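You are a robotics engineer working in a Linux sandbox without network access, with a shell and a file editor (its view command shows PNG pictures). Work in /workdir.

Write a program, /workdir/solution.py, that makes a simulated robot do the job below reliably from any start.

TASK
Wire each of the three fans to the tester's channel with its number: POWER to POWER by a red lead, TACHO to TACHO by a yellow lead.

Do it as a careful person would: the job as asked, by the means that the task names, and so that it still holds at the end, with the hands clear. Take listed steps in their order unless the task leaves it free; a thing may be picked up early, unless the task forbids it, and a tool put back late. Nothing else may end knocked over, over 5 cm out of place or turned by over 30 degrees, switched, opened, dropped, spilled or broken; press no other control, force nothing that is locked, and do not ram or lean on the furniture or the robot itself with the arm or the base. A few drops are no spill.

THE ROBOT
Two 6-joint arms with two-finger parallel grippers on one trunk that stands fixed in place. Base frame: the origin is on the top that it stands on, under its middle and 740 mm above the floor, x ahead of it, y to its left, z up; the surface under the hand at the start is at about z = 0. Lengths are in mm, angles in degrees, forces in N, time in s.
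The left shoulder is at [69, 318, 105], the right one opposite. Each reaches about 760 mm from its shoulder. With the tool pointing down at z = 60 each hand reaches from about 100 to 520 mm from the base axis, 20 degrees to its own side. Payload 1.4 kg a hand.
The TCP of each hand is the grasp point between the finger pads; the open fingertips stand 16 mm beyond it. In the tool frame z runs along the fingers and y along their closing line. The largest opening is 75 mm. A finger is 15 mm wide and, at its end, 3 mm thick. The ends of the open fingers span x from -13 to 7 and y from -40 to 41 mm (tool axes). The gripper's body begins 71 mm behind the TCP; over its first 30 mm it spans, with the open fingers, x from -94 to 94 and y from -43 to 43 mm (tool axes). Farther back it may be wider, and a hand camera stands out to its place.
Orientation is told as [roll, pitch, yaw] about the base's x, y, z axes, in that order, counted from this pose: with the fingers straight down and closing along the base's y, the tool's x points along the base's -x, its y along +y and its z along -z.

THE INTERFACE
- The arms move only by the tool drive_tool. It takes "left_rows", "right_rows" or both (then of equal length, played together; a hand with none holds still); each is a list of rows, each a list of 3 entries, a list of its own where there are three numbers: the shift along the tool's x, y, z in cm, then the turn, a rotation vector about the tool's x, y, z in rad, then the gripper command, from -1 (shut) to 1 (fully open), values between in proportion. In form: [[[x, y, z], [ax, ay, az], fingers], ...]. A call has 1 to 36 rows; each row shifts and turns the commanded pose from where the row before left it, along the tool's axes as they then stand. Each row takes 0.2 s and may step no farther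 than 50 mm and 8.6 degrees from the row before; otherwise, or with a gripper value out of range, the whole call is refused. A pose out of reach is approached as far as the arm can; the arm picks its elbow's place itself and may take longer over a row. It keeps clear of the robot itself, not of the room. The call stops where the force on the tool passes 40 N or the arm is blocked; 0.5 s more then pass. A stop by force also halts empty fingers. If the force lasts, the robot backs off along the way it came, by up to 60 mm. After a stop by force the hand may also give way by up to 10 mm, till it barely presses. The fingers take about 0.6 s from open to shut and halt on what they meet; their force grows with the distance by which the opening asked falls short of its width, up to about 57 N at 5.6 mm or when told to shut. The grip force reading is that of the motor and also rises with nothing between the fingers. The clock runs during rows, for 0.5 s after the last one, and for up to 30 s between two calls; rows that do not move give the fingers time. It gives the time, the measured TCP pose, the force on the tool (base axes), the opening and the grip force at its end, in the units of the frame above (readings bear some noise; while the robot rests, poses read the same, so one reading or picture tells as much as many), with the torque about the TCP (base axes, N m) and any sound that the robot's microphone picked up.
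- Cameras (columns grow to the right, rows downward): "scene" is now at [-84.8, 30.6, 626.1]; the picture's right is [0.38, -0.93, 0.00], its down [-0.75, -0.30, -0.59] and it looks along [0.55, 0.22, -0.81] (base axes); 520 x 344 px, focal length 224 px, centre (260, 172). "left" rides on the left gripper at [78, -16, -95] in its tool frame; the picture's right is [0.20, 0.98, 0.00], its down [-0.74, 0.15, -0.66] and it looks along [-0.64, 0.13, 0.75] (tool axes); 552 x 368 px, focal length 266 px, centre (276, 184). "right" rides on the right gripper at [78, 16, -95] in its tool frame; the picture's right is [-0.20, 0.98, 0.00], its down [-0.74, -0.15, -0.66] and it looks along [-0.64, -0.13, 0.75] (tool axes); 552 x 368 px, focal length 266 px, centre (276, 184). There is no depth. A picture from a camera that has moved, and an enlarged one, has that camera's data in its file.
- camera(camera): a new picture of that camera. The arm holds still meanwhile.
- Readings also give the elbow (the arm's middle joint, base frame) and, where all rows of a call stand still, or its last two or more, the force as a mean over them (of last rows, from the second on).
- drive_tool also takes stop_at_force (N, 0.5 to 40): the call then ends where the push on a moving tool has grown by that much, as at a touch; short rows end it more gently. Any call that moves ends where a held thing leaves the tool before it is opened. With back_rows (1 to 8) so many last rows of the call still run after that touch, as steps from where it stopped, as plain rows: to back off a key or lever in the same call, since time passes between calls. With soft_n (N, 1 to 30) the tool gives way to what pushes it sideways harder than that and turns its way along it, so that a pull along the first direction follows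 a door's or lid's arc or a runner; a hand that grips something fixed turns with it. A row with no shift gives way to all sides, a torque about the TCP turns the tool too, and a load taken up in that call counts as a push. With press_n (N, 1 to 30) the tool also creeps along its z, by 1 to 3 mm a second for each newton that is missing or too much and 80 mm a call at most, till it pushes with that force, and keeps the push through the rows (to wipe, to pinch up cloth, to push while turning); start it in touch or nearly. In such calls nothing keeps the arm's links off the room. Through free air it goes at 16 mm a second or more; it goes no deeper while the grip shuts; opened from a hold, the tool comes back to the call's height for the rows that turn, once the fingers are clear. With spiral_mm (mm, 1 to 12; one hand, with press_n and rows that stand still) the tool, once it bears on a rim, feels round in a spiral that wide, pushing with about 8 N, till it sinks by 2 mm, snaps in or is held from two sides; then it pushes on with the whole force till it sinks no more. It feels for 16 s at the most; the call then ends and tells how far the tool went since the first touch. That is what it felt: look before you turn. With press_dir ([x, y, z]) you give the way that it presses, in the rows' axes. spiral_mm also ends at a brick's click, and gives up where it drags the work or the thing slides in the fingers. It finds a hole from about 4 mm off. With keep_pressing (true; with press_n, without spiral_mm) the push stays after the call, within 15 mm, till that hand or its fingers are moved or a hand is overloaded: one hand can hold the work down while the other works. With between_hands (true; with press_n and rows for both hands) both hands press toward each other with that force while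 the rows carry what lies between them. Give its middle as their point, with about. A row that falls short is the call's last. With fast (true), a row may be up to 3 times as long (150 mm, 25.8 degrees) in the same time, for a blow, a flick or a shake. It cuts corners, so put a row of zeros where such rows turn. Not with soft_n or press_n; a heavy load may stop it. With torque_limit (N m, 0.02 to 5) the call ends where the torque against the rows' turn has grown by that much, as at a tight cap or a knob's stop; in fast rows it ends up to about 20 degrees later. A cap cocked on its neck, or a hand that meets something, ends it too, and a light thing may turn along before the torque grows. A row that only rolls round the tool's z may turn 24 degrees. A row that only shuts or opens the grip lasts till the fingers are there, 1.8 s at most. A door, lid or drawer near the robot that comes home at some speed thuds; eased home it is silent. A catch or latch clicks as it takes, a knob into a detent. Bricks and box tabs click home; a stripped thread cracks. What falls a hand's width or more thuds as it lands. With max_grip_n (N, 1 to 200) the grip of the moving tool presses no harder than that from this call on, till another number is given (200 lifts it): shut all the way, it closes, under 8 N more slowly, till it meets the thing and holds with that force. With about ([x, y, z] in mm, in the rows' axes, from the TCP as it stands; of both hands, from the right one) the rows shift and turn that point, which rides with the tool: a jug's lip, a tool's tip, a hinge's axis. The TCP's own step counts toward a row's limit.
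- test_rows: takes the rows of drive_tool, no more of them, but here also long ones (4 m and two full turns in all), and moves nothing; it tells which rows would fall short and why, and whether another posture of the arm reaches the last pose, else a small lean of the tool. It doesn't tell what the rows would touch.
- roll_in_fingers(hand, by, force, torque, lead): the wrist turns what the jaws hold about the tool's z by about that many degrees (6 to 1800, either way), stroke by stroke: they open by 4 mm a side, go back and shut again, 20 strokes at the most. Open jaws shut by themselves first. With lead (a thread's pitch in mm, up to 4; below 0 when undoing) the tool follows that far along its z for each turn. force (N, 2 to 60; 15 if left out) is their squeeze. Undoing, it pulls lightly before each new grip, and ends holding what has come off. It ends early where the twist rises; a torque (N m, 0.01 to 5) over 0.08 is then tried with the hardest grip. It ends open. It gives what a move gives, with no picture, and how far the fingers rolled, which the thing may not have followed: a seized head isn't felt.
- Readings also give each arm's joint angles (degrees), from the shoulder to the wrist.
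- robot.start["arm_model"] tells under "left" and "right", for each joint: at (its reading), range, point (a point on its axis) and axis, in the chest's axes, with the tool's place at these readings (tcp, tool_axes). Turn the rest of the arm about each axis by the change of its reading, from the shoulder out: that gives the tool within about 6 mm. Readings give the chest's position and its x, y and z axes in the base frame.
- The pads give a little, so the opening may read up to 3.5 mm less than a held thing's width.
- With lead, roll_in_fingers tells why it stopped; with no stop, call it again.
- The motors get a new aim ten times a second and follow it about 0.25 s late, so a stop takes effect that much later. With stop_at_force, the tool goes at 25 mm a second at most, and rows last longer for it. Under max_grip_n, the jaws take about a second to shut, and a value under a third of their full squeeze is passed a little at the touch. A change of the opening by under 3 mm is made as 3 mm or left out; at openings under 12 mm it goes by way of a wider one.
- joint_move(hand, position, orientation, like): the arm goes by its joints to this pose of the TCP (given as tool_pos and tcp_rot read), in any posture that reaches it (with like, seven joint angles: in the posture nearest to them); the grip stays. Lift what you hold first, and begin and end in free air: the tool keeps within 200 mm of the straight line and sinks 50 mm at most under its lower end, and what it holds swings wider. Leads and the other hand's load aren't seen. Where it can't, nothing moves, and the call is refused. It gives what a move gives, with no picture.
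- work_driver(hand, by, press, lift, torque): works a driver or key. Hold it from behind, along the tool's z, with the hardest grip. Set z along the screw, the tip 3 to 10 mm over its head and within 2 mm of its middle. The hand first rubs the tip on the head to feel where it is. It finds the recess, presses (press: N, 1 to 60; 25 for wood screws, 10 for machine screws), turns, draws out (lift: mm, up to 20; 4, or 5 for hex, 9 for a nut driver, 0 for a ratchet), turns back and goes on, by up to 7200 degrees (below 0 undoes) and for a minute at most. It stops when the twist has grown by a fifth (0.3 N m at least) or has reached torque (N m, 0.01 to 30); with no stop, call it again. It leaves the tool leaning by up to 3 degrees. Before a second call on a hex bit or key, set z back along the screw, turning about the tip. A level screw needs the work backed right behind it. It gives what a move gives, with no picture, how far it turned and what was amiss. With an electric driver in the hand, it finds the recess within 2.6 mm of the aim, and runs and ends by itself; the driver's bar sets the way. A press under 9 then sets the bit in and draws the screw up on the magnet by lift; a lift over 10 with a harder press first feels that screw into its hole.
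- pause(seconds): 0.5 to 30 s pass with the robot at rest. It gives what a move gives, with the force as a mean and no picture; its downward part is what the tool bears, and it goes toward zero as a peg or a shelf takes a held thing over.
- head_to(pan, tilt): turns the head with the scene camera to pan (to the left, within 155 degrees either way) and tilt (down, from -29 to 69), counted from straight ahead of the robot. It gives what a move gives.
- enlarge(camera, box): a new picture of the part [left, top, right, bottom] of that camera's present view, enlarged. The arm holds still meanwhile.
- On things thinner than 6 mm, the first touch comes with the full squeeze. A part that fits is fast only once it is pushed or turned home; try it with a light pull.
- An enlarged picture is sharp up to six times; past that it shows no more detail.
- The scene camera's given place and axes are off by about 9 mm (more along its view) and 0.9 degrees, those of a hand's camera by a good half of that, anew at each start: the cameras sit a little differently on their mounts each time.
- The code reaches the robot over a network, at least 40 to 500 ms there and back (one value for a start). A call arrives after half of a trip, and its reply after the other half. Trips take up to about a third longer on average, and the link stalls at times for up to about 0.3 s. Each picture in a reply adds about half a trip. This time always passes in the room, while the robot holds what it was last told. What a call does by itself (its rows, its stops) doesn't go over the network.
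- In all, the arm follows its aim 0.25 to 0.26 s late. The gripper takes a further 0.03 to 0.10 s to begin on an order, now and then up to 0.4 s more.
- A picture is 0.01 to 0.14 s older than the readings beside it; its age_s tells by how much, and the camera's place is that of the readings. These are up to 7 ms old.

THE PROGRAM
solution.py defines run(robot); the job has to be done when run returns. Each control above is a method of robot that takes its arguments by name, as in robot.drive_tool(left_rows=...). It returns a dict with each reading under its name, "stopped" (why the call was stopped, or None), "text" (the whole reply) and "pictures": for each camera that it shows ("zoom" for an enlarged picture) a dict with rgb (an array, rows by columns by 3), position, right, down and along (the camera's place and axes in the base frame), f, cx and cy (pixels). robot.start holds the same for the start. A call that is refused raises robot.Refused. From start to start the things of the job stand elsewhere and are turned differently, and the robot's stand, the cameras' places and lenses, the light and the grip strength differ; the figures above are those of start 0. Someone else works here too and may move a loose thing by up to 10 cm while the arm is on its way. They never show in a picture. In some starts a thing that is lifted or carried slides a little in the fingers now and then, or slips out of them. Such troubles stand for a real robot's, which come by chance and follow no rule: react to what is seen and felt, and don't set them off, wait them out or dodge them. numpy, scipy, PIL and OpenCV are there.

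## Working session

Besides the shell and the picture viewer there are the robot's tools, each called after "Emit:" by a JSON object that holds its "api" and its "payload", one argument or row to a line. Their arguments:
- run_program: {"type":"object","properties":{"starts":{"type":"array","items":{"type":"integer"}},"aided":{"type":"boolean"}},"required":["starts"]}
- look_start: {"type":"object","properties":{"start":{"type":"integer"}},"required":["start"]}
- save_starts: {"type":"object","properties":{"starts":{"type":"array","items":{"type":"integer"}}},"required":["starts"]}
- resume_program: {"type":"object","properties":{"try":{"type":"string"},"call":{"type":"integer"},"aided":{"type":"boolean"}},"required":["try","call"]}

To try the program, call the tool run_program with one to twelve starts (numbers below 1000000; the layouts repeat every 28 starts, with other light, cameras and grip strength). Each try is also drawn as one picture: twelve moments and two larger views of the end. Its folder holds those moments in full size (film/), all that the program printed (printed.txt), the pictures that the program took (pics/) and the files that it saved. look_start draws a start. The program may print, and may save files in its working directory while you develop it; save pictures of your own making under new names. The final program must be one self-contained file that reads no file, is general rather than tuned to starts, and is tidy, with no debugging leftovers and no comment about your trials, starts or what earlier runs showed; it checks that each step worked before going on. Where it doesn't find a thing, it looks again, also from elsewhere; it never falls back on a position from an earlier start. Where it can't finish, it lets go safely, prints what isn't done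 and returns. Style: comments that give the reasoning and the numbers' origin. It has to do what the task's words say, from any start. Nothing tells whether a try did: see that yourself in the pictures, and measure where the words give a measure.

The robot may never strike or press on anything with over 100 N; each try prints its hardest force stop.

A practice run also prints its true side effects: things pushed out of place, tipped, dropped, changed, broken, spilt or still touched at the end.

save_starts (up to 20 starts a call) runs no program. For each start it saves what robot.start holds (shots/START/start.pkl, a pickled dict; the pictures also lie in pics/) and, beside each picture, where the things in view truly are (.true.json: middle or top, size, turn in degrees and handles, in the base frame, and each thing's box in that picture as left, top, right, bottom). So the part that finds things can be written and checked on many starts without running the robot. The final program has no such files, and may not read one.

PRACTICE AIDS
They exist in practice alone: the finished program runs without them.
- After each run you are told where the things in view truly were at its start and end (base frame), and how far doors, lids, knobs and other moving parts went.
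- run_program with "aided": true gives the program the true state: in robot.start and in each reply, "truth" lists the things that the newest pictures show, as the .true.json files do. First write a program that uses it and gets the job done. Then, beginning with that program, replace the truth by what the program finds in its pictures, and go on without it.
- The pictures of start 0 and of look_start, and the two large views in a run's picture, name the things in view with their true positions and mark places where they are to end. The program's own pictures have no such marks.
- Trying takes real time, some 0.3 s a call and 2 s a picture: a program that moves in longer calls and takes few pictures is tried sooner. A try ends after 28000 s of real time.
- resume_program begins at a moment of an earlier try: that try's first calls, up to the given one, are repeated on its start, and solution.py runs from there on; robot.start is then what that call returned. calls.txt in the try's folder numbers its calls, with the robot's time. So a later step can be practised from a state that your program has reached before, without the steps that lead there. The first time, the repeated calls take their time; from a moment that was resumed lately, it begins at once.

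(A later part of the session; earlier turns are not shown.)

```bash
cd /workdir/dev; cat p1_vision.py
```

```text
# ---------------------------------------------------------------------------------------------------------------------
# Pictures
# ---------------------------------------------------------------------------------------------------------------------

class View:
    """A picture with its camera's pose, and its colours sorted."""

    def __init__(self, picture, pose):
        self.rgb = picture["rgb"].astype(np.float32)
        self.f = picture["f"]
        self.centre = np.array([picture["cx"], picture["cy"]]) - 0.5  # counted from the middle of the first pixel
        self.size = np.array(self.rgb.shape[1::-1])
        self.pose = pose
        r, g, b = cv2.split(cv2.GaussianBlur(self.rgb, (0, 0), 0.7))
        # Each tint is zero for any grey, and about zero or less for the other two colours. Its threshold grows with the
        # brightness, so that light and shade don't matter; the constant part is a floor above the cameras' grain.
        self.tint = {"red": r - 1.4 * g + 0.4 * b,
                     "yellow": 0.25 * r + 0.75 * g - b - 0.6 * np.maximum(g - r, 0),
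                     "green": g - 0.7 * r - 0.3 * b}
        self.mask = {"red": (self.tint["red"] > 0.22 * r + 5) & (g - b < 0.35 * (r - g)),
                     "yellow": (self.tint["yellow"] > 0.3 * g + 6) & (r > 0.92 * g) & (r < 1.6 * g),
                     "green": self.tint["green"] > 0.12 * g + 2}
        self.light = (r + g + b) / 3
        # The green mat is the yardstick for the exposure: a relief or a finger is under half as bright.
        self.mat_light = np.median(self.light[self.mask["green"]]) if self.mask["green"].mean() > 0.02 else 80.0
        self.mask["dark"] = np.clip(2.2 - 2.6 * self.light / self.mat_light, 0, 1) * ~self.mask["green"]
        self.hidden = np.zeros(self.light.shape, bool)  # where an edge may be that of something in front

    def project(self, points, pose=None):
        pose = pose or self.pose
        q = (np.asarray(points, float) - pose.p) @ pose.R
        return self.centre + self.f * q[..., :2] / np.maximum(q[..., 2:], 1.0)

    def rays(self, uv, pose=None):
        uv = np.asarray(uv, float)
        d = np.concatenate([(uv - self.centre) / self.f, np.ones(uv.shape[:-1] + (1,))], -1)
        return d @ (pose or self.pose).R.T

    def on_plane(self, uv, z, pose=None):
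        pose = pose or self.pose
        d = self.rays(uv, pose)
        return pose.p + d * ((z - pose.p[2]) / np.minimum(d[..., 2:], -1e-3))

    def inside(self, uv, margin=0):
        return np.all((uv >= margin) & (uv <= self.size - 1 - margin), -1)

    def scale(self, point):
        """Pixels to a millimetre at that point."""
        return self.f / max((np.asarray(point) - self.pose.p) @ self.pose.R[:, 2], 1.0)


def picture_pose(picture):
    axes = np.array([picture["right"], picture["down"], picture["along"]], float).T
    return Pose(picture["position"], Rotation.from_matrix(axes).as_matrix())


def sample(image, uv):
    uv = np.asarray(uv, np.float32)
    grid = uv.reshape(-1, uv.shape[-2], 2) if uv.ndim > 1 else uv.reshape(1, 1, 2)
    out = cv2.remap(image.astype(np.float32), grid, None, cv2.INTER_LINEAR)
    return out.reshape(uv.shape[:-1] + image.shape[2:])


def silhouette(view, points, margin):
    """The mask of the points' convex hull, grown by so many pixels."""
    mask = np.zeros(view.light.shape, np.uint8)
    cv2.fillConvexPoly(mask, cv2.convexHull(view.project(points).round().astype(np.int32)), 1)
    return cv2.distanceTransform(1 - mask, cv2.DIST_L2, 3) <= margin


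def falling_edges(image, inner, outer):
    """Where the image drops most steeply on each line from inner to outer, and whether that is a real edge.

    The centre of the drop's upper half gives the place to a fraction of a pixel, however sharp the camera is.
    """
    steps = np.linspace(0, 1, 41)
    profile = sample(image, inner[:, None] + (outer - inner)[:, None] * steps[:, None])
    drop = np.maximum(profile[:, :-2] - profile[:, 2:], 0)
    peak = np.argmax(drop, 1)
    rows, index = np.arange(len(peak)), np.arange(drop.shape[1])
    weight = np.maximum(drop - 0.5 * drop[rows, peak][:, None], 0)
    gaps = np.cumsum(weight == 0, 1)
    weight = weight * (gaps == gaps[rows, peak][:, None])
    at = ((weight * index).sum(1) / (weight.sum(1) + 1e-9) + 1) / 40
    return inner + (outer - inner) * at[:, None], (drop[rows, peak] > 0) & (at > 0.08) & (at < 0.92)


def improve(misfit, d, sigma, noise, tolerance):
    """One Gauss-Newton step for the parameters d, expected within sigma of zero. Misfits past tolerance count less."""
    r = misfit(d)
    jacobian = np.array([misfit(d + 0.01 * e) - r for e in np.eye(len(d))]).T / 0.01
    weighted = jacobian.T / (noise ** 2 * (1 + (r / tolerance) ** 2))
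    return d - np.linalg.solve(weighted @ jacobian + np.diag(sigma ** -2.0), weighted @ r + d / sigma ** 2)


# ---------------------------------------------------------------------------------------------------------------------
# Finding the station, and a camera's place, by the jacks' discs
# ---------------------------------------------------------------------------------------------------------------------

SPOKES = np.array([turn(Z * a)[:, 0] for a in np.arange(0, 360, 7.5)])
ENOUGH_RIM = 60  # a disc gives 48 rim points at most, and it takes two discs to tell the camera's turn


def plane_grid(low, high, z, step):
    xs, ys = np.arange(low[0], high[0], step), np.arange(low[1], high[1], step)
    return np.stack(np.broadcast_arrays(xs[:, None], ys[None], z), -1)


def disc_scores(view, grid, step):
    """For each colour, how much each grid point looks like a disc (0 to 1): colour within, no colour or mat around."""
    uv = view.project(grid)
    n = int(20 / step)
    radius = np.hypot(*np.mgrid[-n:n + 1, -n:n + 1]) * step
    disc, ring = radius < DISC_RADIUS - 1, (radius > DISC_RADIUS + 2) & (radius < DISC_RADIUS + 7)

    def mean(colour, shape):
        return cv2.filter2D(sample(view.mask[colour], uv), -1, (shape / shape.sum()).astype(np.float32))

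    mat = mean("green", ring)
    return {colour: np.maximum(mean(colour, disc) - mean(colour, ring) - mat, 0) for colour in PIN}


def find_station(view):
    """Slide and turn the pattern of the twelve discs over all that the arms reach. Returns the best score and pose."""
    step, low = 3.0, np.array([-100.0, -750.0])
    scores = disc_scores(view, plane_grid(low, (800, 750), PANEL_Z, step), step)
    best = (0.0, None)
    for yaw in np.arange(-90, 90.1, 1.5):
        axes = turn(Z * yaw)
        total = sum(np.roll(scores[colour], -np.round((axes @ jack)[:2] / step).astype(int), (0, 1))
                    for (_, _, colour), jack in JACKS.items())
        if total.max() > best[0]:
            origin = low + step * np.array(np.unravel_index(total.argmax(), total.shape))
            best = (total.max(), Pose(np.r_[origin, 0], axes))
    return best


def disc_middles(view, search):
    """Pairs of a jack and the pixel where its disc is, if that is within search mm of where it is expected."""
    step, n = 2.0, int(search / 2)
    grid = plane_grid((-80, -240), (220, 240), PANEL_Z, step)
    scores = disc_scores(view, grid, step)
    pairs = []
    for (_, _, colour), jack in JACKS.items():
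        i, j = np.round((jack - grid[0, 0])[:2] / step).astype(int)
        window = np.s_[i - n:i + n + 1, j - n:j + n + 1]
        score = scores[colour][window]
        if score.max() > 0.55:
            pairs.append((jack, view.project(grid[window][score > 0.95 * score.max()].mean(0))))
    return pairs


def disc_edges(view, reach):
    """Points on the discs' rims, sought within reach mm of where they are expected, and the jack of each."""
    edges, centres = [np.zeros((0, 2))], [np.zeros((0, 3))]
    for (_, _, colour), jack in JACKS.items():
        pixel = 1 / view.scale(jack)
        if not view.inside(view.project(jack), -DISC_RADIUS / pixel) or pixel > 4 or pixel < 0.02:
            continue
        span = min(reach + 3 * pixel, 8.0)
        inner, outer = (view.project(jack + SPOKES * (DISC_RADIUS + d)) for d in (-span, span))
        uv, found = falling_edges(view.tint[colour], inner, outer)
        # A true rim has the colour inside and the white panel outside; a plug, cord or finger in front doesn't.
        skip = unit(outer - inner) * (2.5 + 0.3 / pixel)
        within, beyond = (sample(view.tint[colour], uv + s) for s in (-skip, skip))
        bright_in, bright_out = (sample(view.light, uv + s) for s in (-skip, skip))
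        found &= view.inside(uv + skip) & view.inside(uv - skip) & (within > 0.15 * bright_in + 5)
        found &= (np.abs(beyond) < 0.35 * within) & (bright_out > 0.95 * bright_in)
        if found.sum() >= 10:
            edges.append(uv[found])
            centres.append(np.tile(jack, (found.sum(), 1)))
    return np.vstack(edges), np.vstack(centres)


def locate_camera(view, search):
    """Correct view.pose by the discs: roughly by their middles, then by their rims. Returns how many rim points fit."""
    guess, sigma = view.pose, np.array([8.0] * 3 + [2.0] * 3)  # about what the arm's readings are off by
    beginnings = [np.zeros(6)]
    pairs = disc_middles(view, search)
    if pairs:
        jacks, middles = (np.array(a) for a in zip(*pairs))
        d = np.zeros(6)
        for tolerance in (30, 10, 5, 3, 3):
            d = improve(lambda d: (view.on_plane(middles, PANEL_Z, guess.nudged(d)) - jacks)[:, :2].ravel(),
                        d, sigma, 2.0, tolerance)
        beginnings.append(d)
    best = (0, guess)
    for d in beginnings:
        for reach in (6.0, 4.0, 2.0, 1.0):
            view.pose = guess.nudged(d)
            uv, centres = disc_edges(view, reach)
            if len(uv) == 0:
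                break
            pixel = np.linalg.norm(centres - view.pose.p, axis=1) / view.f

            def misfit(d):
                # The white around a disc bleeds in by about 0.4 pixels; that is also a rim point's scatter.
                radius = np.linalg.norm(view.on_plane(uv, PANEL_Z, guess.nudged(d)) - centres, axis=1)
                return (radius - DISC_RADIUS + 0.4 * pixel) / (0.05 + 0.4 * pixel)

            for tolerance in (8, 4, 2, 1.5):
                d = improve(misfit, d, sigma, 3.0, tolerance * reach)
        else:
            best = max(best, (int((np.abs(misfit(d)) < 2.5).sum()), guess.nudged(d)), key=lambda c: c[0])
    view.pose = best[1]
    return best[0]


def mount_error(view, opening):
    """The shift of the camera on its mount that puts both fingertips where they are seen; None if they aren't clear.

    view.pose is in the tool frame.
    """
    px = view.scale(FINGERTIP)
    colour = cv2.GaussianBlur(view.rgb, (0, 0), 0.3 * px)
    grey = np.ptp(colour, axis=2) < 0.25 * colour.max(2) + 5
    dark = view.light < 0.5 * view.mat_light + 45
    kernel = cv2.getStructuringElement(cv2.MORPH_ELLIPSE, (int(1.6 * px) | 1,) * 2)  # half a fingertip's thickness
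    _, labels = cv2.connectedComponents(cv2.morphologyEx((grey & dark).astype(np.uint8), cv2.MORPH_OPEN, kernel))
    tips = FINGERTIP + np.outer([-1, 1], Y) * (opening / 2 + 1.5)
    seen = []
    for tip in tips:
        # The finger is the dark patch that its shank lies in; its tip is that patch's farthest millimetre.
        expected, shank = view.project(tip), view.project(tip + np.outer(np.linspace(25, 55, 10), [-0.2, 0, -1]))
        columns, rows = np.clip(shank, 0, view.size - 1).astype(int).T
        label = np.bincount(labels[rows, columns], minlength=2)[1:].argmax() + 1
        points = np.argwhere(labels == label)[:, ::-1]
        points = points[np.linalg.norm(points - expected, axis=1) < 25 * px]
        if len(points) == 0:
            return None
        ahead = points @ unit(expected - shank[-1])
        seen.append(points[ahead > ahead.max() - 1.0 * px].mean(0))

    def misfit(d):
        return (view.project(tips - d) - seen).ravel() / px

    d = np.zeros(3)
    for _ in range(4):
        d = improve(misfit, d, np.full(3, 10.0), 0.3, 100)
    # A hand's camera is off by some 5 mm; near three times that is a wrong patch.
    return d if np.abs(misfit(d)).max() < 1.0 and np.abs(d).max() < 14 else None


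# ---------------------------------------------------------------------------------------------------------------------
# Finding plugs: spotted by a pattern of colours, then measured by fitting the body's shape to their outline.
# A fit's quality is the share of the outline that lies on the model: near 1 in a clear view, under half if it is wrong.
# ---------------------------------------------------------------------------------------------------------------------

def plug_shapes():
    """Points whose convex hulls are the body and the relief."""
    ball = unit(np.array([p for p in np.mgrid[-4:5, -4:5, -4:5].reshape(3, -1).T if np.abs(p).max() == 4]) + 1e-6)
    half = np.array([BODY_WIDTH, BODY_WIDTH, BODY_LENGTH]) / 2
    body = np.vstack([sign * (half - BODY_ROUNDING + BODY_ROUNDING * ball[(ball >= 0).all(1)])
                      for sign in np.mgrid[-1:2:2, -1:2:2, -1:2:2].reshape(3, -1).T]) - Z * half[2]
    relief = np.vstack([SPOKES * radius - Z * (BODY_LENGTH + depth)
                        for radius, depth in zip(RELIEF_RADII, (0, RELIEF_LENGTH))])
    return body, relief


def patch(along, across):
    """Points in a plug's middle plane."""
    return np.array([[0, b, a] for a in along for b in across], float)


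BODY_SHAPE, RELIEF_SHAPE = plug_shapes()
# Mask (None: the plug's own colour), weight and place. A clearly seen plug scores up to 1.6, a mere patch of colour 1.
PLUG_PATTERN = ((None, 1.0, patch((-25, -20, -14, -8, -3), (-4, 0, 4))),  # the body
                (None, -0.4, patch((-33.5, -35), (-1, 1))),  # no colour on the relief,
                ("dark", 0.4, patch((-32, -34, -36), (-2, 0, 2))),  # which is black
                (None, 0.2, patch((-41, -43, -45), (0,))),  # the cord
                (None, -0.4, patch((7, 10, 13), (-3, 0, 3))),  # no colour on the pin,
                (None, -0.6, patch((-22, -14, -6), (-15, 15))))  # nor beside the body


def lying(middle, direction, slope=0.0, roll=0.0):
    """The pose of a plug whose pin points in that direction, sloping down by so much."""
    axes = turn(Z * direction) @ turn(Y * slope) @ np.array([Z, -Y, X]).T @ turn(Z * roll)
    return Pose(middle - axes @ MIDDLE, axes)


def pitch_of(hold):
    """The angle of a held plug in the fingers: 0 if the pin points along them, 90 if to the camera's side."""
    return np.degrees(np.arctan2(hold.R[0, 2], hold.R[2, 2]))


def support(point):
    """Height of the surface under a point."""
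    under = np.all((STATION_BOXES[:, 0, :2] < point[:2]) & (point[:2] < STATION_BOXES[:, 1, :2]), 1)
    return STATION_BOXES[under, 1, 2].max(initial=0.0)


def blank_jacks(view, seated):
    """Take the discs and the seated plugs out of the colour masks."""
    for jack, place in JACKS.items():
        if view.inside(view.project(place), -20 * view.scale(place)) and view.scale(place) < 50:
            shapes = [place + SPOKES * DISC_RADIUS]
            if jack in seated:
                shapes.append(np.vstack([place + SPOKES * 9 + Z * z for z in (0, BODY_LENGTH + 2)]))
            for shape in shapes:
                view.mask[jack[2]] &= ~silhouette(view, shape, 2 * view.scale(place))


def hide_fingers(view, tool, opening, margin):
    corners = np.array([[4, 0, 15.5], [4, 3.5, 15.5], [7, 0, 0], [7, 0, -40], [7, 13.5, -40], [-11, 3.5, 9],
                        [-40, 13.5, -40]])  # of one finger, from its pad's plane
    for side in (-1, 1):
        finger = tool((corners + Y * opening / 2) * [1, side, 1])
        view.hidden |= silhouette(view, finger, margin * view.scale(tool(FINGERTIP)))


def hide_other_colour(view, colour, px):
    """A cord of the other colour may cross in front of the plug."""
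    other = view.mask["red" if colour == "yellow" else "yellow"].astype(np.uint8)
    kernel = np.ones((int(1.5 * px) | 1,) * 2, np.uint8)
    view.hidden |= cv2.dilate(cv2.erode(other, kernel), kernel, iterations=2) > 0


def likeness(view, colour, plug, shifts=np.zeros((1, 3))):
    return sum(weight * sample(view.mask[name or colour], view.project(shifts[:, None] + plug(points))).mean(1)
               for name, weight, points in PLUG_PATTERN)


def spot_plugs(view, colour, height):
    """Scores and rough poses of what looks like plugs, taken to be at that height."""
    depth = cv2.distanceTransform(view.mask[colour].astype(np.uint8), cv2.DIST_L2, 3)
    uv = np.argwhere(depth > 1.2)[:, ::-1]
    uv = uv[unit(view.rays(uv))[:, 2] < -0.3]
    centres = view.on_plane(uv, height)
    # Only where the colour is thicker than a cord, and thinner than a bin.
    thickness = depth[uv[:, 1], uv[:, 0]] * ((centres - view.pose.p) @ view.pose.R[:, 2]) / view.f
    centres = centres[(thickness > 4) & (thickness < 16)]
    centres = centres[np.unique(np.round(centres / 1.5), axis=0, return_index=True)[1]][:20000]
    if len(centres) == 0:
        return []
    # A plug lies flat, or on its pin with the rear held up by the cord.
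    attitudes = [(direction, slope) for slope in (0, 40) for direction in range(0, 360, 10)]
    scores = np.zeros((len(centres), len(attitudes)))
    for k, (direction, slope) in enumerate(attitudes):
        scores[:, k] = likeness(view, colour, lying(0 * Z, direction, slope), centres) - slope / 200
    found = []
    while scores.max() > 0.85:
        i, k = np.unravel_index(scores.argmax(), scores.shape)
        plug = lying(centres[i], *attitudes[k])
        found.append((float(scores[i, k]), plug))
        taken = silhouette(view, plug(BODY_SHAPE), 3.5 * view.scale(centres[i]))
        scores[sample(taken, view.project(centres)) > 0.5] = 0
    return found


def outline(view, colour, region):
    """Up to 160 exact points on the region's edge, where the colour really ends and nothing hides it."""
    contour = max(cv2.findContours(region.astype(np.uint8), cv2.RETR_EXTERNAL, cv2.CHAIN_APPROX_NONE)[0], key=len)
    points = contour[:, 0].astype(float)
    n = int(np.clip(len(points) / 80, 2, 5))
    tangent = np.roll(points, -n, 0) - np.roll(points, n, 0) + 1e-6
    across = unit(tangent[:, ::-1] * [-1, 1]) * (n + 1)
    uv, found = falling_edges(view.tint[colour], points - across, points + across)
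    inner, outer = (sample(view.tint[colour], uv + sign * across) for sign in (-1, 1))
    uv = uv[found & view.inside(uv, 2) & (outer < 0.6 * inner) & (sample(view.hidden, uv) < 0.5)]
    return uv[::len(uv) // 160 + 1]


def nearest_on_silhouette(view, plug, shape, uv):
    """For each pixel: how far outside the shape it is, the shape's nearest point and the outline's normal there."""
    corners = view.project(plug(shape))
    first = cv2.convexHull(corners.astype(np.float32), returnPoints=False)[:, 0]
    second = np.roll(first, -1)
    edges = corners[second] - corners[first] + 1e-9
    normals = unit(edges[:, ::-1] * [1, -1])
    distances = uv @ normals.T - (corners[first] * normals).sum(1)
    k = distances.argmax(1)
    share = np.clip(((uv - corners[first[k]]) * edges[k]).sum(1) / (edges[k] ** 2).sum(1), 0, 1)[:, None]
    return distances.max(1), shape[first[k]] * (1 - share) + shape[second[k]] * share, normals[k]


def fit_plug(view, uv, guess, sigma, d):
    """Improve the offset d from the guess till the model's outline lies on these pixels. Returns d and the quality."""
    scale = view.scale(guess.p)
    noise = 0.3 + 0.03 * scale  # pixels: the edge's own scatter, and the model's error
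    for tolerance in np.geomspace(5, 0.1, 14) * scale:
        plug = guess.nudged(d)
        body, relief = (nearest_on_silhouette(view, plug, shape, uv) for shape in (BODY_SHAPE, RELIEF_SHAPE))
        # Seen from behind, the relief cuts a notch out of the colour; its depth is the best clue to the plug's pitch.
        notch = (plug.inverse()(view.pose.p)[2] < -BODY_LENGTH) & (-relief[0] > body[0])
        points, normals = (np.where(notch[:, None], relief[k], body[k]) for k in (1, 2))

        def misfit(d):
            return ((uv - view.project(guess.nudged(d)(points))) * normals).sum(1)

        d = improve(misfit, d, np.asarray(sigma, float), 3 * noise, max(tolerance, 1.5 * noise))
    return d, float(np.mean(np.abs(misfit(d)) < 2.5 * noise))


def refine_plug(view, colour, guess, sigma):
    """The pose and quality of the plug near a guess that may be off by sigma (three shifts, three turns)."""
    px = view.scale(guess.p)

    def disc(mm):
        return cv2.getStructuringElement(cv2.MORPH_ELLIPSE, (int(mm * px) | 1,) * 2)

    # Wipe out the cords, which are under 6 mm thick, and give the body its corners back.
    solid = cv2.morphologyEx(view.mask[colour].astype(np.uint8), cv2.MORPH_OPEN, disc(6))
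    solid = cv2.dilate(solid, disc(4)) & view.mask[colour]
    d, quality = np.zeros(6), 0.0
    for margin in (7, 2):
        region = solid & silhouette(view, guess.nudged(d)(BODY_SHAPE), margin * px)
        if region.sum() < 0.3 * BODY_LENGTH * BODY_WIDTH * px ** 2:
            return guess, 0.0
        uv = outline(view, colour, region)
        if guess.inverse()(view.pose.p)[2] > 0 and len(uv):  # seen from the front, the pin covers part of the body
            pin = np.vstack([SPOKES * 3.5, SPOKES * 3.5 + Z * PIN[colour]])
            uv = uv[sample(silhouette(view, guess.nudged(d)(pin), 0), uv) < 0.5]
        if len(uv) < 20:
            return guess, 0.0
        d, quality = fit_plug(view, uv, guess, sigma, d)
    return guess.nudged(d), quality


def fit_flat(view, colour, guess):
    """Fit a plug that lies flat on the first surface that the line of sight meets."""
    uv = view.project(guess(MIDDLE))
    for level in (PANEL_Z, PLATE_Z, 0.0):
        middle = view.on_plane(uv, level + BODY_WIDTH / 2)
        if support(middle) >= level:
            break
    return refine_plug(view, colour, lying(middle, heading(guess.R[:, 2])), [8, 8, 3, 2, 2, 15])


def fit_any_way(view, colour, guess):
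    """Also allow for a plug that its cord tips or rolls. A freer fit always looks better, so it has a handicap."""
    flat = fit_flat(view, colour, guess)
    if flat[1] > 0.85:
        return flat
    fits = [refine_plug(view, colour, lying(guess(MIDDLE), heading(guess.R[:, 2]), slope, roll), [15] * 3 + [20] * 3)
            for slope in (-20, 10, 45) for roll in (0, 30, 60)]
    fits = [(pose, quality - 0.08) for pose, quality in fits if pose(MIDDLE)[2] > support(pose(MIDDLE))]
    return max([flat] + fits, key=lambda fit: fit[1])


def right_way_round(view, colour, plug):
    """The body looks the same from both ends; relief and cord tell them apart. Returns the pose and its likeness."""
    options = []
    for axis in (plug.R[:, 2], -plug.R[:, 2]):
        across = unit(np.cross(axis, view.pose.p - plug.p))
        facing = Pose(plug(MIDDLE) + axis * BODY_LENGTH / 2, np.array([np.cross(across, axis), across, axis]).T)
        options.append(float(likeness(view, colour, facing)[0]))
    return (plug if options[0] >= options[1] else plug @ Pose(2 * MIDDLE, turn(X * 180))), max(options)


def held_plug(view, colour, guess, pitch_sigma):
    """Fit the plug in the fingers; view.pose is in the tool frame.

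    The pads centre and square the plug, so it can only slide and pitch between them. A fit off their middle is wrong.
    """
    centred = Pose(guess.p * [1, 0, 1], turn(Y * pitch_of(guess)))
    hold, quality = refine_plug(view, colour, centred, [6, 0.25, 6, 0.5, pitch_sigma, 0.5])
    return hold, quality * (abs(hold.p[1]) < 0.9)


def standing_proud(view, jack, yaw):
    """How far the plug stands out of the jack: inf if the jack is empty, None if the view doesn't tell."""
    place, colour, px = JACKS[jack], jack[2], view.scale(JACKS[jack])

    def covered(points):
        return sample(view.mask[colour], view.project(place + points)).mean()

    if covered(np.vstack([SPOKES * 3 + Z * z for z in (20, 26)])) < 0.25 and covered(SPOKES * 9) > 0.6:
        return np.inf  # the disc is in plain view, with no body above it
    view.hidden |= silhouette(view, place + SPOKES * DISC_RADIUS, px)
    hide_other_colour(view, colour, px)
    fits = [refine_plug(view, colour, Pose(place + z * Z, tool_axes(yaw)), [0.5, 0.5, 5, 1, 1, 10]) for z in (0, 6)]
    plug, quality = max(fits, key=lambda fit: fit[1])
    detail("proud", jack, round(plug.p[2] - PANEL_Z, 1), round(quality, 2))
    return plug.p[2] - PANEL_Z if quality > 0.7 else None
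```

```bash
cd /workdir/dev; cat p2_arm.py; cat p3_look.py
```

```text
# ---------------------------------------------------------------------------------------------------------------------
# The arms
# ---------------------------------------------------------------------------------------------------------------------

# Links and ranges are those of robot.start["arm_model"]. The six joints: swing, shoulder, elbow, and the wrist's pitch,
# yaw and roll. The elbow's range ends short of the stretched arm, where the soft joints can't be steered finely.
ARM_BASE = {"left": np.array([60.0, 300.0, 105.0]), "right": np.array([60.0, -300.0, 105.0])}
SHOULDER, UPPER_ARM, FOREARM, FOREARM_BEND, WRIST = 20.0, 264.0, 252.2, 13.76, 74.0
WRIST_TO_TCP = np.array([44.0, 0.0, 166.3])
JOINT_RANGE = np.array([[-140, -88, 32, -88, -88, -118], [140, 118, 175, 88, 88, 118]])
FOLDED = np.array([-35.0, 112.0, 84.0, 0.0, 0.0])  # all but the swing: the hand drawn in, well above the cords
DOWN = np.diag([-1.0, 1.0, -1.0])  # the tool's axes at zero roll, pitch and yaw
FULL_OPENING = 75.0
# Capsules, by two ends and a radius, measured in pictures: the trunk, the head's mast, the arms' bases and their feet.
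ROBOT_BODY = np.array([[0, 0, 0, 0, 0, 60, 65], [0, 0, 150, -110, 0, 600, 25]]
                      + [[x, y, 0, x, y, 120, 55] for x, y, _ in ARM_BASE.values()]
                      + [[x, y - 72, 35, x, y + 72, 35, 52] for x, y, _ in ARM_BASE.values()])
UPPER_ARM_RADIUS = 52

# Clearances: from the fixed things, from the robot itself, the lesser of these (solid), and from the wired cords.
Room = collections.namedtuple("Room", "solid things robot cords")


class Trouble(Exception):
    """A step didn't work out."""


SETBACKS = (Trouble, ValueError, IndexError, cv2.error)  # a fit to a useless picture may end in one of the last three


def tool_axes(yaw, tilt=0.0):
    """Fingers down, then tilted toward the heading yaw; the camera is on the other side."""
    return turn(Z * yaw) @ turn(-Y * tilt) @ DOWN


def forward(side, q):
    """The tool's pose, and the places of the elbow and the two wrist joints."""
    swing = turn(Z * q[0])
    slopes = np.radians([q[1], q[1] + q[2] - FOREARM_BEND, q[1] + q[2] + q[3]])
    links = np.array([np.sin(slopes), 0 * slopes, np.cos(slopes)]).T * [[UPPER_ARM], [FOREARM], [WRIST]]
    joints = ARM_BASE[side] + (SHOULDER * X + np.cumsum(links, 0)) @ swing.T
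    axes = swing @ turn(Y * (q[1] + q[2] + q[3])) @ turn(X * q[4]) @ turn(Z * q[5])
    return Pose(joints[-1] + axes @ WRIST_TO_TCP, axes), joints


def inverse(side, pose):
    """The joint angles, elbow up, whatever their ranges."""
    wrist = pose(-WRIST_TO_TCP) - ARM_BASE[side]
    swing = heading(wrist)
    m = turn(-Z * swing) @ pose.R
    slope = (np.degrees(np.arctan2(m[0, 2], m[2, 2])) + 45) % 360 - 45
    r = np.hypot(*wrist[:2]) - SHOULDER - WRIST * np.sin(np.radians(slope))
    z = wrist[2] - WRIST * np.cos(np.radians(slope))
    cosine = np.clip((r * r + z * z - UPPER_ARM ** 2 - FOREARM ** 2) / (2 * UPPER_ARM * FOREARM), -1, 1)
    bend = np.arccos(cosine)
    lift = np.degrees(np.arctan2(r, z) - np.arctan2(FOREARM * np.sin(bend), UPPER_ARM + FOREARM * cosine))
    elbow = np.degrees(bend) + FOREARM_BEND
    return np.array([swing, lift, elbow, slope - lift - elbow, np.degrees(np.arcsin(np.clip(-m[1, 2], -1, 1))),
                     np.degrees(np.arctan2(m[1, 0], m[1, 1]))])


def slack(q):
    """The least travel that any joint has left."""
    return float(min((q - JOINT_RANGE[0]).min(), (JOINT_RANGE[1] - q).min()))


def within_range(q, margin=1):
    """Shoulder and wrist each make up for half of what the elbow lacks, so that the hand falls short but doesn't dive."""
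    overstretch = max(JOINT_RANGE[0, 2] + margin - q[2], 0)
    q = q + overstretch * np.array([0, -0.5, 1, -0.5, 0, 0])
    return np.clip(q, JOINT_RANGE[0] + margin, JOINT_RANGE[1] - margin)


def eased(steps):
    """Shares of a way, gentle at both ends, with no stride longer than 1 / steps."""
    n = int(steps * np.pi / 2) + 1
    return (1 - np.cos(np.pi * np.arange(1, n + 1) / n)) / 2


def straight(start, goal, step):
    d = start.offset_to(goal)
    steps = max(np.linalg.norm(d[:3]) / step, np.linalg.norm(d[3:]) / min(7.0, step))  # a row may turn 8.6 degrees
    return [start.nudged(d * share) for share in eased(steps)]


def apart(a, b):
    """A degree counts as the 3.5 mm by which it moves the wrist."""
    return np.linalg.norm(a.offset_to(b) * [1, 1, 1, 3.5, 3.5, 3.5])


def box_distance(points, boxes):
    d = np.abs(points[:, None] - boxes.mean(1)) - np.ptp(boxes, axis=1) / 2
    return (np.linalg.norm(np.maximum(d, 0), axis=-1) + np.minimum(d.max(-1), 0)).min(1)


def capsule_distance(points, capsules):
    offsets, spans = points[:, None] - capsules[:, :3], capsules[:, 3:6] - capsules[:, :3]
    shares = np.clip((offsets * spans).sum(-1) / (spans ** 2).sum(-1), 0, 1)
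    return (np.linalg.norm(offsets - shares[..., None] * spans, axis=-1) - capsules[:, 6]).min(1)


class Arm:
    """One arm with its hand and camera.

    read (the reading) and aim (the sum of all rows sent) are tool poses in the robot's own terms. here and target are
    what these truly amount to in the station's frame, by the errors that the camera has revealed so far.
    """

    def __init__(self, rig, side):
        self.rig, self.side = rig, side
        self.aim = self.read
        self.adrift = False  # whether the robot's commanded pose may have parted from aim
        self.opening = FULL_OPENING
        self.held = None  # the held plug's pose in the tool frame
        picture = rig.call("camera", camera=side)["pictures"][side]
        self.mount = self.read.inverse() @ picture_pose(picture)
        self.lens = View(picture, self.mount)
        self.errors = np.zeros(9)  # of the six joints' readings, and of the station's x, y and yaw
        self.sightings = []

    # ----- Where the arm is

    def reading(self, name):
        return self.rig.reply[f"{self.side}_{name}"]

    @property
    def read(self):
        angles = Rotation.from_euler("xyz", self.reading("tcp_rot"), degrees=True)
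        return Pose(self.reading("tool_pos"), angles.as_matrix() @ DOWN)

    def station(self, errors=None):
        e = self.errors if errors is None else errors
        return self.rig.station.nudged(np.array([e[6], e[7], 0, 0, 0, e[8]]))

    def place(self, q, errors=None):
        e = self.errors if errors is None else errors
        return self.station(e).inverse() @ forward(self.side, q + e[:6])[0]

    def joints_for(self, goal):
        return inverse(self.side, self.station() @ goal) - self.errors[:6]

    @property
    def joints(self):
        return inverse(self.side, self.read)

    @property
    def here(self):
        return self.place(self.joints)

    @property
    def target(self):
        return self.place(inverse(self.side, self.aim))

    @property
    def base(self):
        return self.station().inverse()(ARM_BASE[self.side])

    def look(self, point=None, span=None):
        """A picture; with a point, enlarged to about span mm across it."""
        here = self.here
        picture = self.rig.picture(self.side, self.lens, None if point is None else here.inverse()(point), span)
        return View(picture, here @ self.mount)

    def orient(self, search=30):
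        """Take a picture, and learn from the discs in it where the hand is. Returns it, and whether that worked."""
        view = self.look()
        located = locate_camera(view, search) >= ENOUGH_RIM
        if located:
            self.learn(view.pose @ self.mount.inverse())
        view.pose = self.here @ self.mount
        return view, located

    def learn(self, seen):
        """Fit the errors to the last sightings of the hand.

        They change with posture and load, so the newest sighting is met exactly; older ones, good for some 4 mm and a
        degree, tell how to share it among the joints. The priors are the stated errors of arm and scene camera.
        """
        self.sightings = self.sightings[-15:] + [(self.joints, seen)]
        noise = np.tile([4.0] * 3 + [1.0] * 3, (len(self.sightings), 1))
        noise[-1] /= 30

        def misfit(e):
            return (np.array([pose.offset_to(self.place(q, e)) for q, pose in self.sightings]) / noise).ravel()

        for _ in range(2):
            self.errors = improve(misfit, self.errors, np.array([2.0] * 6 + [12, 12, 1.5]), 1.0, 1e3)

    def calibrate(self):
        """Find the camera's place on the hand by the open fingertips; before a dark background, turn and look again."""
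        for offset in (0, 25, -25, 50, -50):
            self.fold(offset)
            view = self.look(self.here(FINGERTIP), 150)
            view.pose = self.mount
            error = mount_error(view, self.reading("width"))
            if error is not None:
                self.mount = self.lens.pose = self.mount.shifted(error)
                return

    # ----- What it must keep clear of

    def spheres(self, opening=None):
        """The hand as spheres in the tool frame (centre, radius): fingers, body, wrist, camera, and the held plug."""
        w = (self.opening if opening is None else opening) / 2
        finger = [[5, w + 2, 14, 2], [-11, w + 2, 8, 2], [0, w + 5, -15, 7], [-22, w + 5, -15, 7],
                  [-3, w + 12, -42, 10], [-45, w + 12, -42, 10],
                  [-8, 29, -72, 18], [-44, 29, -72, 18], [-80, 29, -72, 18]]
        camera = self.mount.p + [7, 0, -9]
        rest = [[-44, 0, -120, 35], [-44, 0, -166, 40], [*camera, 18], [45, camera[1], -112, 8]]
        if self.held and opening is None:
            rest += [[*self.held([0, 0, z]), 7] for z in (-10, 7)]
        return np.vstack([finger, np.array(finger) * [1, -1, 1, 1], rest])

    def parked(self, side, offset=0.0):
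        """Drawn in, and turned outward square to the station, so that neither hand nor elbow is near it."""
        bearing = heading(self.rig.station([100, 0, 0]) - ARM_BASE[side])
        return np.r_[np.clip(bearing + 90 * np.sign(ARM_BASE[side][1]) + offset, -130, 130), FOLDED]

    def other_arm(self):
        """Capsules round the other arm, which is parked while this one works."""
        side = "left" if self.side == "right" else "right"
        pose, joints = forward(side, self.parked(side))
        chain = np.vstack([ARM_BASE[side], joints, pose.p])
        return np.c_[chain[:-1], chain[1:], [65] * 4]

    def room(self, q, opening=None):
        """The clearances in that posture; with an opening given, those of the bare hand."""
        pose, joints = forward(self.side, q + self.errors[:6])
        spheres = self.spheres(opening)
        points = np.vstack([pose(spheres[:, :3]), joints, (joints[0] + joints[1]) / 2])
        radii = np.r_[spheres[:, 3], 45, 45, 45, 35]
        upper_arm = np.r_[ARM_BASE[self.side] + turn(Z * q[0]) @ X * SHOULDER, joints[0], UPPER_ARM_RADIUS]
        robot = np.r_[capsule_distance(points[:-4], np.vstack([ROBOT_BODY, upper_arm])) - radii[:-4],
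                      capsule_distance(points, self.other_arm) - radii]
        points = self.station().inverse()(points)
        # The fingertips are steered by sight and have to work near walls and on the mat, so they need no margin.
        boxes = box_distance(points, self.rig.obstacles) - radii + 6 * (radii < 3)
        things = min(boxes.min(), (points[:, 2] - radii)[radii > 7].min())
        return Room(min(things, robot.min()), things, robot.min(), (box_distance(points, self.rig.cords) - radii).min())

    # ----- Moving

    def drive(self, poses, **options):
        """Send the poses (in the robot's terms) as rows. Returns whether the arm got through them."""
        for first in range(0, len(poses), 36):
            part = [self.aim] + poses[first:first + 36]
            fingers = 2 * self.opening / FULL_OPENING - 1
            rows = [[(step.p / 10).tolist(), np.radians(turn_of(step.R)).tolist(), fingers]
                    for step in (a.inverse() @ b for a, b in zip(part, part[1:]))]
            reply = self.rig.call("drive_tool", **{self.side + "_rows": rows}, **options)
            # A stop resets the commanded pose to the measured one; a row that falls short ends the call near that row.
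            short = re.search(r"out of reach.*?row (\d+)", reply["text"])
            reached = part[int(short[1]) - 1:int(short[1]) + 1] if short else part[-1:]
            self.aim = self.read if reply["stopped"] else min(reached, key=lambda pose: apart(pose, self.read))
            self.adrift |= bool(short or reply["stopped"] or "press_n" in options)
            if reply["stopped"] or apart(self.aim, part[-1]) > 25:
                return False
        return True

    def regain_aim(self):
        """Rows are relative, so an unknown offset would stay for good; a joint move is absolute and clears it."""
        angles = Rotation.from_matrix(self.aim.R @ DOWN.T).as_euler("xyz", degrees=True)
        with contextlib.suppress(Trouble):
            reply = self.rig.call("joint_move", hand=self.side, position=self.aim.p.tolist(),
                                  orientation=angles.tolist(), like=list(self.reading("joint angles")))
            self.adrift = bool(reply["stopped"])
        if self.adrift and self.rig.reply["stopped"]:
            self.aim = self.read

    def go(self, *goals, step=20.0):
        """In straight lines, by step mm a row at most; two rows at rest let the arm catch up."""
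        poses, start = [], self.aim
        for goal in goals:
            poses += straight(start, forward(self.side, within_range(self.joints_for(goal)))[0], step)
            start = poses[-1]
        if not self.drive(poses + poses[-1:] * 2):
            raise Trouble("the arm was stopped")

    def correct(self, goal, step=6.0):
        """Move the aim by what the hand still lacks, which makes up for sag and friction."""
        if np.linalg.norm(self.reading("wrist_force")) > 20:  # more than friction: going on would only add to it
            raise Trouble("the hand is held back by something")
        self.go(self.target.nudged(self.here.offset_to(goal)), step=step)

    def through(self, postures, speed=1.0):
        """In straight lines of the joints, which keeps them in range; 35 mm and 7 degrees are safely within a row."""
        poses, start = [], inverse(self.side, self.aim)
        for end in postures:
            coarse = [forward(self.side, start + (end - start) * s)[0] for s in np.linspace(0, 1, 11)]
            steps = np.reshape([a.offset_to(b) for a, b in zip(coarse, coarse[1:])], (-1, 2, 3))
            shares = eased(10 * (np.linalg.norm(steps, axis=2) / [35.0, 7.0]).max() / speed)
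            poses += [forward(self.side, start + (end - start) * share)[0] for share in shares]
            start = end
        if not self.drive(poses + poses[-1:] * 3):
            raise Trouble("the arm was stopped on its way")

    def detours(self, q):
        """Postures by way of which the arm may leave or reach q, with their costs. Lifting a plug drags its lead."""
        pose, lift_cost = forward(self.side, q)[0], 4 if self.held else 0.4
        found = [(0, q), (5000, np.r_[q[0], FOLDED])]
        for up, inward in ((30, 0), (70, 0), (120, 0), (180, 0), (250, 0), (20, 60), (90, 120), (180, 190)):
            aside = inverse(self.side, pose.shifted(turn(Z * q[0]) @ [-inward, 0, up]))
            found.append((up * lift_cost + inward * 15, within_range(aside, 4)))
        return [(cost, tuple(posture)) for cost, posture in found]

    def route(self, goal):
        """The postures of the best way that touches nothing solid; it keeps 20 mm off, and off the cords, if it can."""
        start, end = tuple(inverse(self.side, self.aim)), tuple(within_range(self.joints_for(goal)))
        needed = min(3.0, self.room(start).solid - 2, self.room(end).solid - 2)

        @functools.lru_cache(None)
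        def strain(a, b):
            degrees = np.abs(np.subtract(b, a) * [1, 1, 1, 0.5, 0.5, 0.3]).max()  # the wrist has shorter levers
            solid, _, _, cords = np.array([self.room(q) for q in np.linspace(a, b, int(degrees / 3) + 2)]).T
            nearness = np.maximum(20 - solid, 0) ** 2 / 4 + np.clip(10 - cords, 0, 30)
            return degrees * nearness.mean() if solid.min() >= needed else np.inf

        best = (np.inf, None)
        ways = [(a + b, [start, first, last, end]) for a, first in self.detours(start) for b, last in self.detours(end)]
        for cost, way in sorted(ways):
            for leg in (0, 2, 1):
                if cost < best[0]:
                    cost += strain(way[leg], way[leg + 1])
            best = min(best, (cost, way), key=lambda option: option[0])
        if best[1] is None:
            raise Trouble("no clear way for the arm")
        return [np.array(b) for a, b in zip(best[1], best[1][1:]) if a != b]

    def travel(self, goal, speed=1.0):
        if self.adrift:
            self.regain_aim()
        self.through(self.route(goal), speed)

    def fold(self, offset=0.0):
        self.travel(self.place(np.r_[inverse(self.side, self.aim)[0], FOLDED]))
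        self.through([self.parked(self.side, offset)])

    def grip(self, opening, force=None):
        self.opening = opening
        self.drive([self.aim], **({"max_grip_n": force} if force else {}))

    def holds(self, thicker_than):
        return self.opening == 0 and thicker_than < self.reading("width") < 22  # a plug with a cord beside it at most


class Rig:
    """The robot, and what is known of the station."""

    def __init__(self, robot):
        self.robot, self.reply = robot, robot.start
        self.station = None  # in the base frame, as the scene camera saw it
        self.seated = {}  # jack: the hand's yaw with which its plug went in
        self.proud = {}  # jack: how far its plug was seen to stand out
        self.snaps = self.pops = 0  # a plug snaps as it goes home and pops as it comes out
        self.arms = {side: Arm(self, side) for side in ARM_BASE}

    def call(self, control, **arguments):
        try:
            reply = getattr(self.robot, control)(**arguments)
        except self.robot.Refused as refusal:
            raise Trouble(f"{control} was refused: {refusal}") from None
        if "left_tool_pos" in reply:
            self.reply = reply
        heard = str(reply.get("heard", ""))
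        self.snaps += "snap" in heard
        self.pops += "pop" in heard
        return reply

    def picture(self, camera, lens, point, span):
        if point is None:
            return self.call("camera", camera=camera)["pictures"][camera]
        half = lens.size / 2 * np.clip(span * lens.scale(point) / lens.size[0], 1 / 6, 1)  # sharp up to six times
        middle = np.clip(lens.project(point), half, lens.size - half)
        box = np.r_[middle - half, middle + half].round().astype(int).tolist()
        return self.call("enlarge", camera=camera, box=box)["pictures"]["zoom"]

    @property
    def obstacles(self):
        """The fixed things, and the seated plugs with their reliefs and the stiff beginning of their cords."""
        plugs = [[JACKS[jack] - [9, 9, 0], JACKS[jack] + [9, 9, 45]] for jack in self.seated]
        return np.vstack([STATION_BOXES, BENCH_BOXES, np.reshape(plugs, (-1, 2, 3))])

    @property
    def cords(self):
        """The space that the wired cords may take: they arch up from their plugs, toward the fans and outward."""
        arches = [np.sort([place - [20, 25 * np.sign(place[1]), 0], place + [90, 90 * np.sign(place[1]), 120]], 0)
                  for place in map(JACKS.get, self.seated)]
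        return np.vstack([BENCH_BOXES, np.reshape(arches, (-1, 2, 3))])


# ---------------------------------------------------------------------------------------------------------------------
# Looking round with the hand's camera
# ---------------------------------------------------------------------------------------------------------------------

# A view's worth by its angle from the vertical. A plug's place on the mat is best seen from above; its height in a jack
# from the side, but not so flat that others are in front.
FROM_ABOVE = ([37, 66], [1, 0])
FROM_THE_SIDE = ([25, 40, 55, 68], [0, 1, 1, 0])
HOME = 2.5  # the most that a seated plug seems to stand out; one caught at the detent or on a cord stands out 3.5 mm


class Plug:
    """A loose plug as it was seen. It is sure if the camera's own place was checked in the same picture."""

    def __init__(self, colour, pose, quality):
        self.colour, self.pose, self.quality = colour, pose, quality
        self.sure = True

    @property
    def p(self):
        return self.pose(MIDDLE)

    @property
    def axis(self):
        return self.pose.R[:, 2]


def places(low, high):
    """Where a plug's middle may be, over that part of the bench."""
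    points = plane_grid(low, high, 0, 35).reshape(-1, 3)
    points[:, 2] = [support(point) + BODY_WIDTH / 2 for point in points]
    return points[(points[:, 2] < 60) & (box_distance(points, BENCH_BOXES) > 0)]


def in_sight(arm, pose, points, slant):
    """How well the camera would see each point (0 to 1), past the fingers, the station and the arm's base."""
    camera = pose @ arm.mount
    uv = arm.lens.project(points, camera)
    tips = arm.lens.project(FINGERTIP + np.outer([-1, 1], Y) * (arm.opening / 2))
    below = uv[:, 1] - tips[:, 1].min()  # the fingers fill a wedge that widens from their tips down the picture
    fingers = (below > -12) & (np.abs(uv[:, 0] - tips[:, 0].mean()) < 110 + 0.9 * below)
    sight = camera.p - points
    distance = np.linalg.norm(sight, axis=1)
    along = points[:, None] + sight[:, None] * np.array([0.08, 0.15, 0.25, 0.35, 0.5])[:, None]
    hidden = (box_distance(along.reshape(-1, 3), STATION_BOXES) < 8).reshape(len(points), -1).any(1)
    hidden |= (np.linalg.norm(along[..., :2] - arm.base[:2], axis=2) < 55).any(1)
    ahead = -sight @ camera.R[:, 2] > 0
    seen_at = np.degrees(np.arccos(sight[:, 2] / distance))
    quality = np.interp(seen_at, *slant) * np.clip(330 / distance, 0, 1)  # at 330 mm a plug is 11 pixels wide
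    return quality * (arm.lens.inside(uv, 20) & ahead & ~fingers & ~hidden)


def viewpoint(arm, points, weights, slant=FROM_ABOVE, tried=()):
    """The tool's pose for the best look at the points, away from the places tried; and how well it sees each."""
    centre = np.average(points, 0, weights)
    directions = [(0, 0)] + list(itertools.product((18, 36, 50), range(0, 360, 30)))
    now, best = arm.joints, (0.0, None, None)
    # First with their centre in the free upper middle of the picture; if that shows little, also off to a side.
    for distances, pixels in (((260, 340), [(276, 105)]), ((200, 300, 400), [(130, 120), (276, 70), (420, 120)])):
        for distance, pixel, (off_vertical, bearing) in itertools.product(distances, pixels, directions):
            ray = unit(np.r_[(pixel - arm.lens.centre) / arm.lens.f, 1])
            aimed = turn(unit(np.cross(ray, Z)) * np.degrees(np.arccos(ray[2])))
            for roll in range(0, 360, 20):
                axes = turn(Z * bearing) @ turn(Y * (180 - off_vertical)) @ turn(Z * roll)
                camera = Pose(centre - distance * axes[:, 2], axes @ aimed)
                pose = camera @ arm.mount.inverse()
                q = arm.joints_for(pose)
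                if slack(q) < 6 or pose.p[2] < 130:  # the fingers stay above seated plugs and heaped cords
                    continue
                seen = in_sight(arm, pose, points, slant)
                novelty = min([1] + [0.1 + np.linalg.norm(camera.p - place) / 120 for place in tried])
                worth = np.average(seen, weights=weights) * novelty * (1 - np.abs(q - now).max() / 1500)
                if worth > best[0] and np.all(np.greater(arm.room(q), Room(solid=0, things=30, robot=15, cords=30))):
                    best = (worth, pose, seen)
        if best[0] > 0.2:
            break
    if best[1] is None:
        raise Trouble("no place to look from")
    return best[1:]


def see_plugs(arm, view, known, wanted):
    """The loose plugs in a view. A doubtful one of a wanted colour gets an enlarged picture of its own."""
    blank_jacks(view, arm.rig.seated)
    hide_fingers(view, arm.here, arm.opening, 1.5)
    found = []
    for colour in PIN:
        for score, guess in spot_plugs(view, colour, BODY_WIDTH / 2):
            if box_distance(guess(MIDDLE)[None], BENCH_BOXES)[0] < 0:
                continue
            pose, quality = fit_flat(view, colour, guess)
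            uv = view.project(guess(MIDDLE))
            seen_before = any(np.linalg.norm(view.project(other.p) - uv) < 12 * view.scale(other.p)
                              for other in known if other.colour == colour and other.quality > 0.85)
            # Over 1.15, there is more of a plug than a patch of colour, which the station has plenty of.
            likely = score > 1.15 or box_distance(guess(MIDDLE)[None], STATION_BOXES)[0] > 35
            if quality > 0.7 and score > 1.15:
                found.append(Plug(colour, pose, quality))
            elif colour in wanted and likely and not seen_before and np.linalg.norm(guess.p - view.pose.p) < 450:
                close = arm.look(guess(MIDDLE), 110)
                blank_jacks(close, arm.rig.seated)
                hide_fingers(close, arm.here, arm.opening, 1.5)
                pose, quality = fit_any_way(close, colour, guess)
                pose, score = right_way_round(close, colour, pose)
                detail("doubt", round(score, 2), Plug(colour, pose, quality))
                if quality > 0.5 and score > 1.1:
                    found.append(Plug(colour, pose, quality))
    return found


def merged(known, seen):
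    """Of two sightings of one plug the better counts.

    Two plugs can't be nearer than their width. But a sighting that isn't sure may be off by some 5 degrees at 400 mm.
    """
    plugs = known
    for plug in seen:
        vague = [other for other in known if not (plug.sure and other.sure) and plug.axis @ other.axis > 0.95]
        off = {other: np.linalg.norm(plug.p - other.p) for other in plugs if other.colour == plug.colour}
        same = sorted((other for other in off if off[other] < (36 if other in vague else 12)), key=off.get)[:1]
        plugs = [other for other in plugs if other not in same]
        plugs.append(max(same + [plug], key=lambda plug: (plug.sure, plug.quality)))
    return plugs


def survey(arm, points, weights, wanted, enough):
    """Look for plugs from up to six places, each chosen for what the others haven't shown, till enough are found."""
    plugs, tried = [], []
    arm.opening = FULL_OPENING
    for count in range(1, 7):
        pose, seen = viewpoint(arm, points, weights, tried=tried)
        arm.travel(pose)
        view, located = arm.orient()
        tried.append(view.pose.p)
        found = see_plugs(arm, view, plugs, wanted)
        for plug in found:
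            plug.sure = located
        plugs = merged(plugs, found)
        if enough(plugs, count):
            break
        weights = weights * ((1 - seen) ** 2 + 0.01)
    note("survey", count, plugs)
    return plugs


def verify(arm, seated):
    """Measure how far these plugs stand out of their jacks, and put that on record. Returns those that weren't seen.

    A cord that touches a plug's outline can make it seem higher, so it takes two views to call one proud.
    """
    heights, tried = {jack: [] for jack in seated}, []
    arm.opening = FULL_OPENING
    for count in range(10):
        jacks = [jack for jack, found in heights.items() if len(found) < 2 and min(found, default=np.inf) > HOME]
        if not jacks:
            break
        points = np.array([JACKS[jack] + Z * BODY_LENGTH for jack in jacks])
        weights = np.ones(len(jacks))
        weights[count % len(jacks)] += len(jacks) * (count > 1)  # after two views for all, favour each in turn
        try:
            pose, seen = viewpoint(arm, points, weights, FROM_THE_SIDE, tried)
        except Trouble:
            break
        arm.travel(pose)
        view, located = arm.orient()
        tried.append(view.pose.p)
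        for jack, point, worth in zip(jacks, points, seen):
            if worth > 0.15 and located:
                height = standing_proud(arm.look(point - 10 * Z, 100), jack, arm.rig.seated[jack])
                heights[jack] += [] if height is None else [height]
    note("inspect", len(tried), " ".join(f"{j[0][0]}{j[1]}{j[2][0]}{np.round(h, 1)}" for j, h in heights.items()))
    for jack, found in heights.items():
        if found:
            arm.rig.proud.pop(jack, None)
        if found and min(found) == np.inf:
            del arm.rig.seated[jack]
        elif len(found) > 1 and min(found) > HOME:
            arm.rig.proud[jack] = min(found)
    return [jack for jack, found in heights.items() if not found]
```

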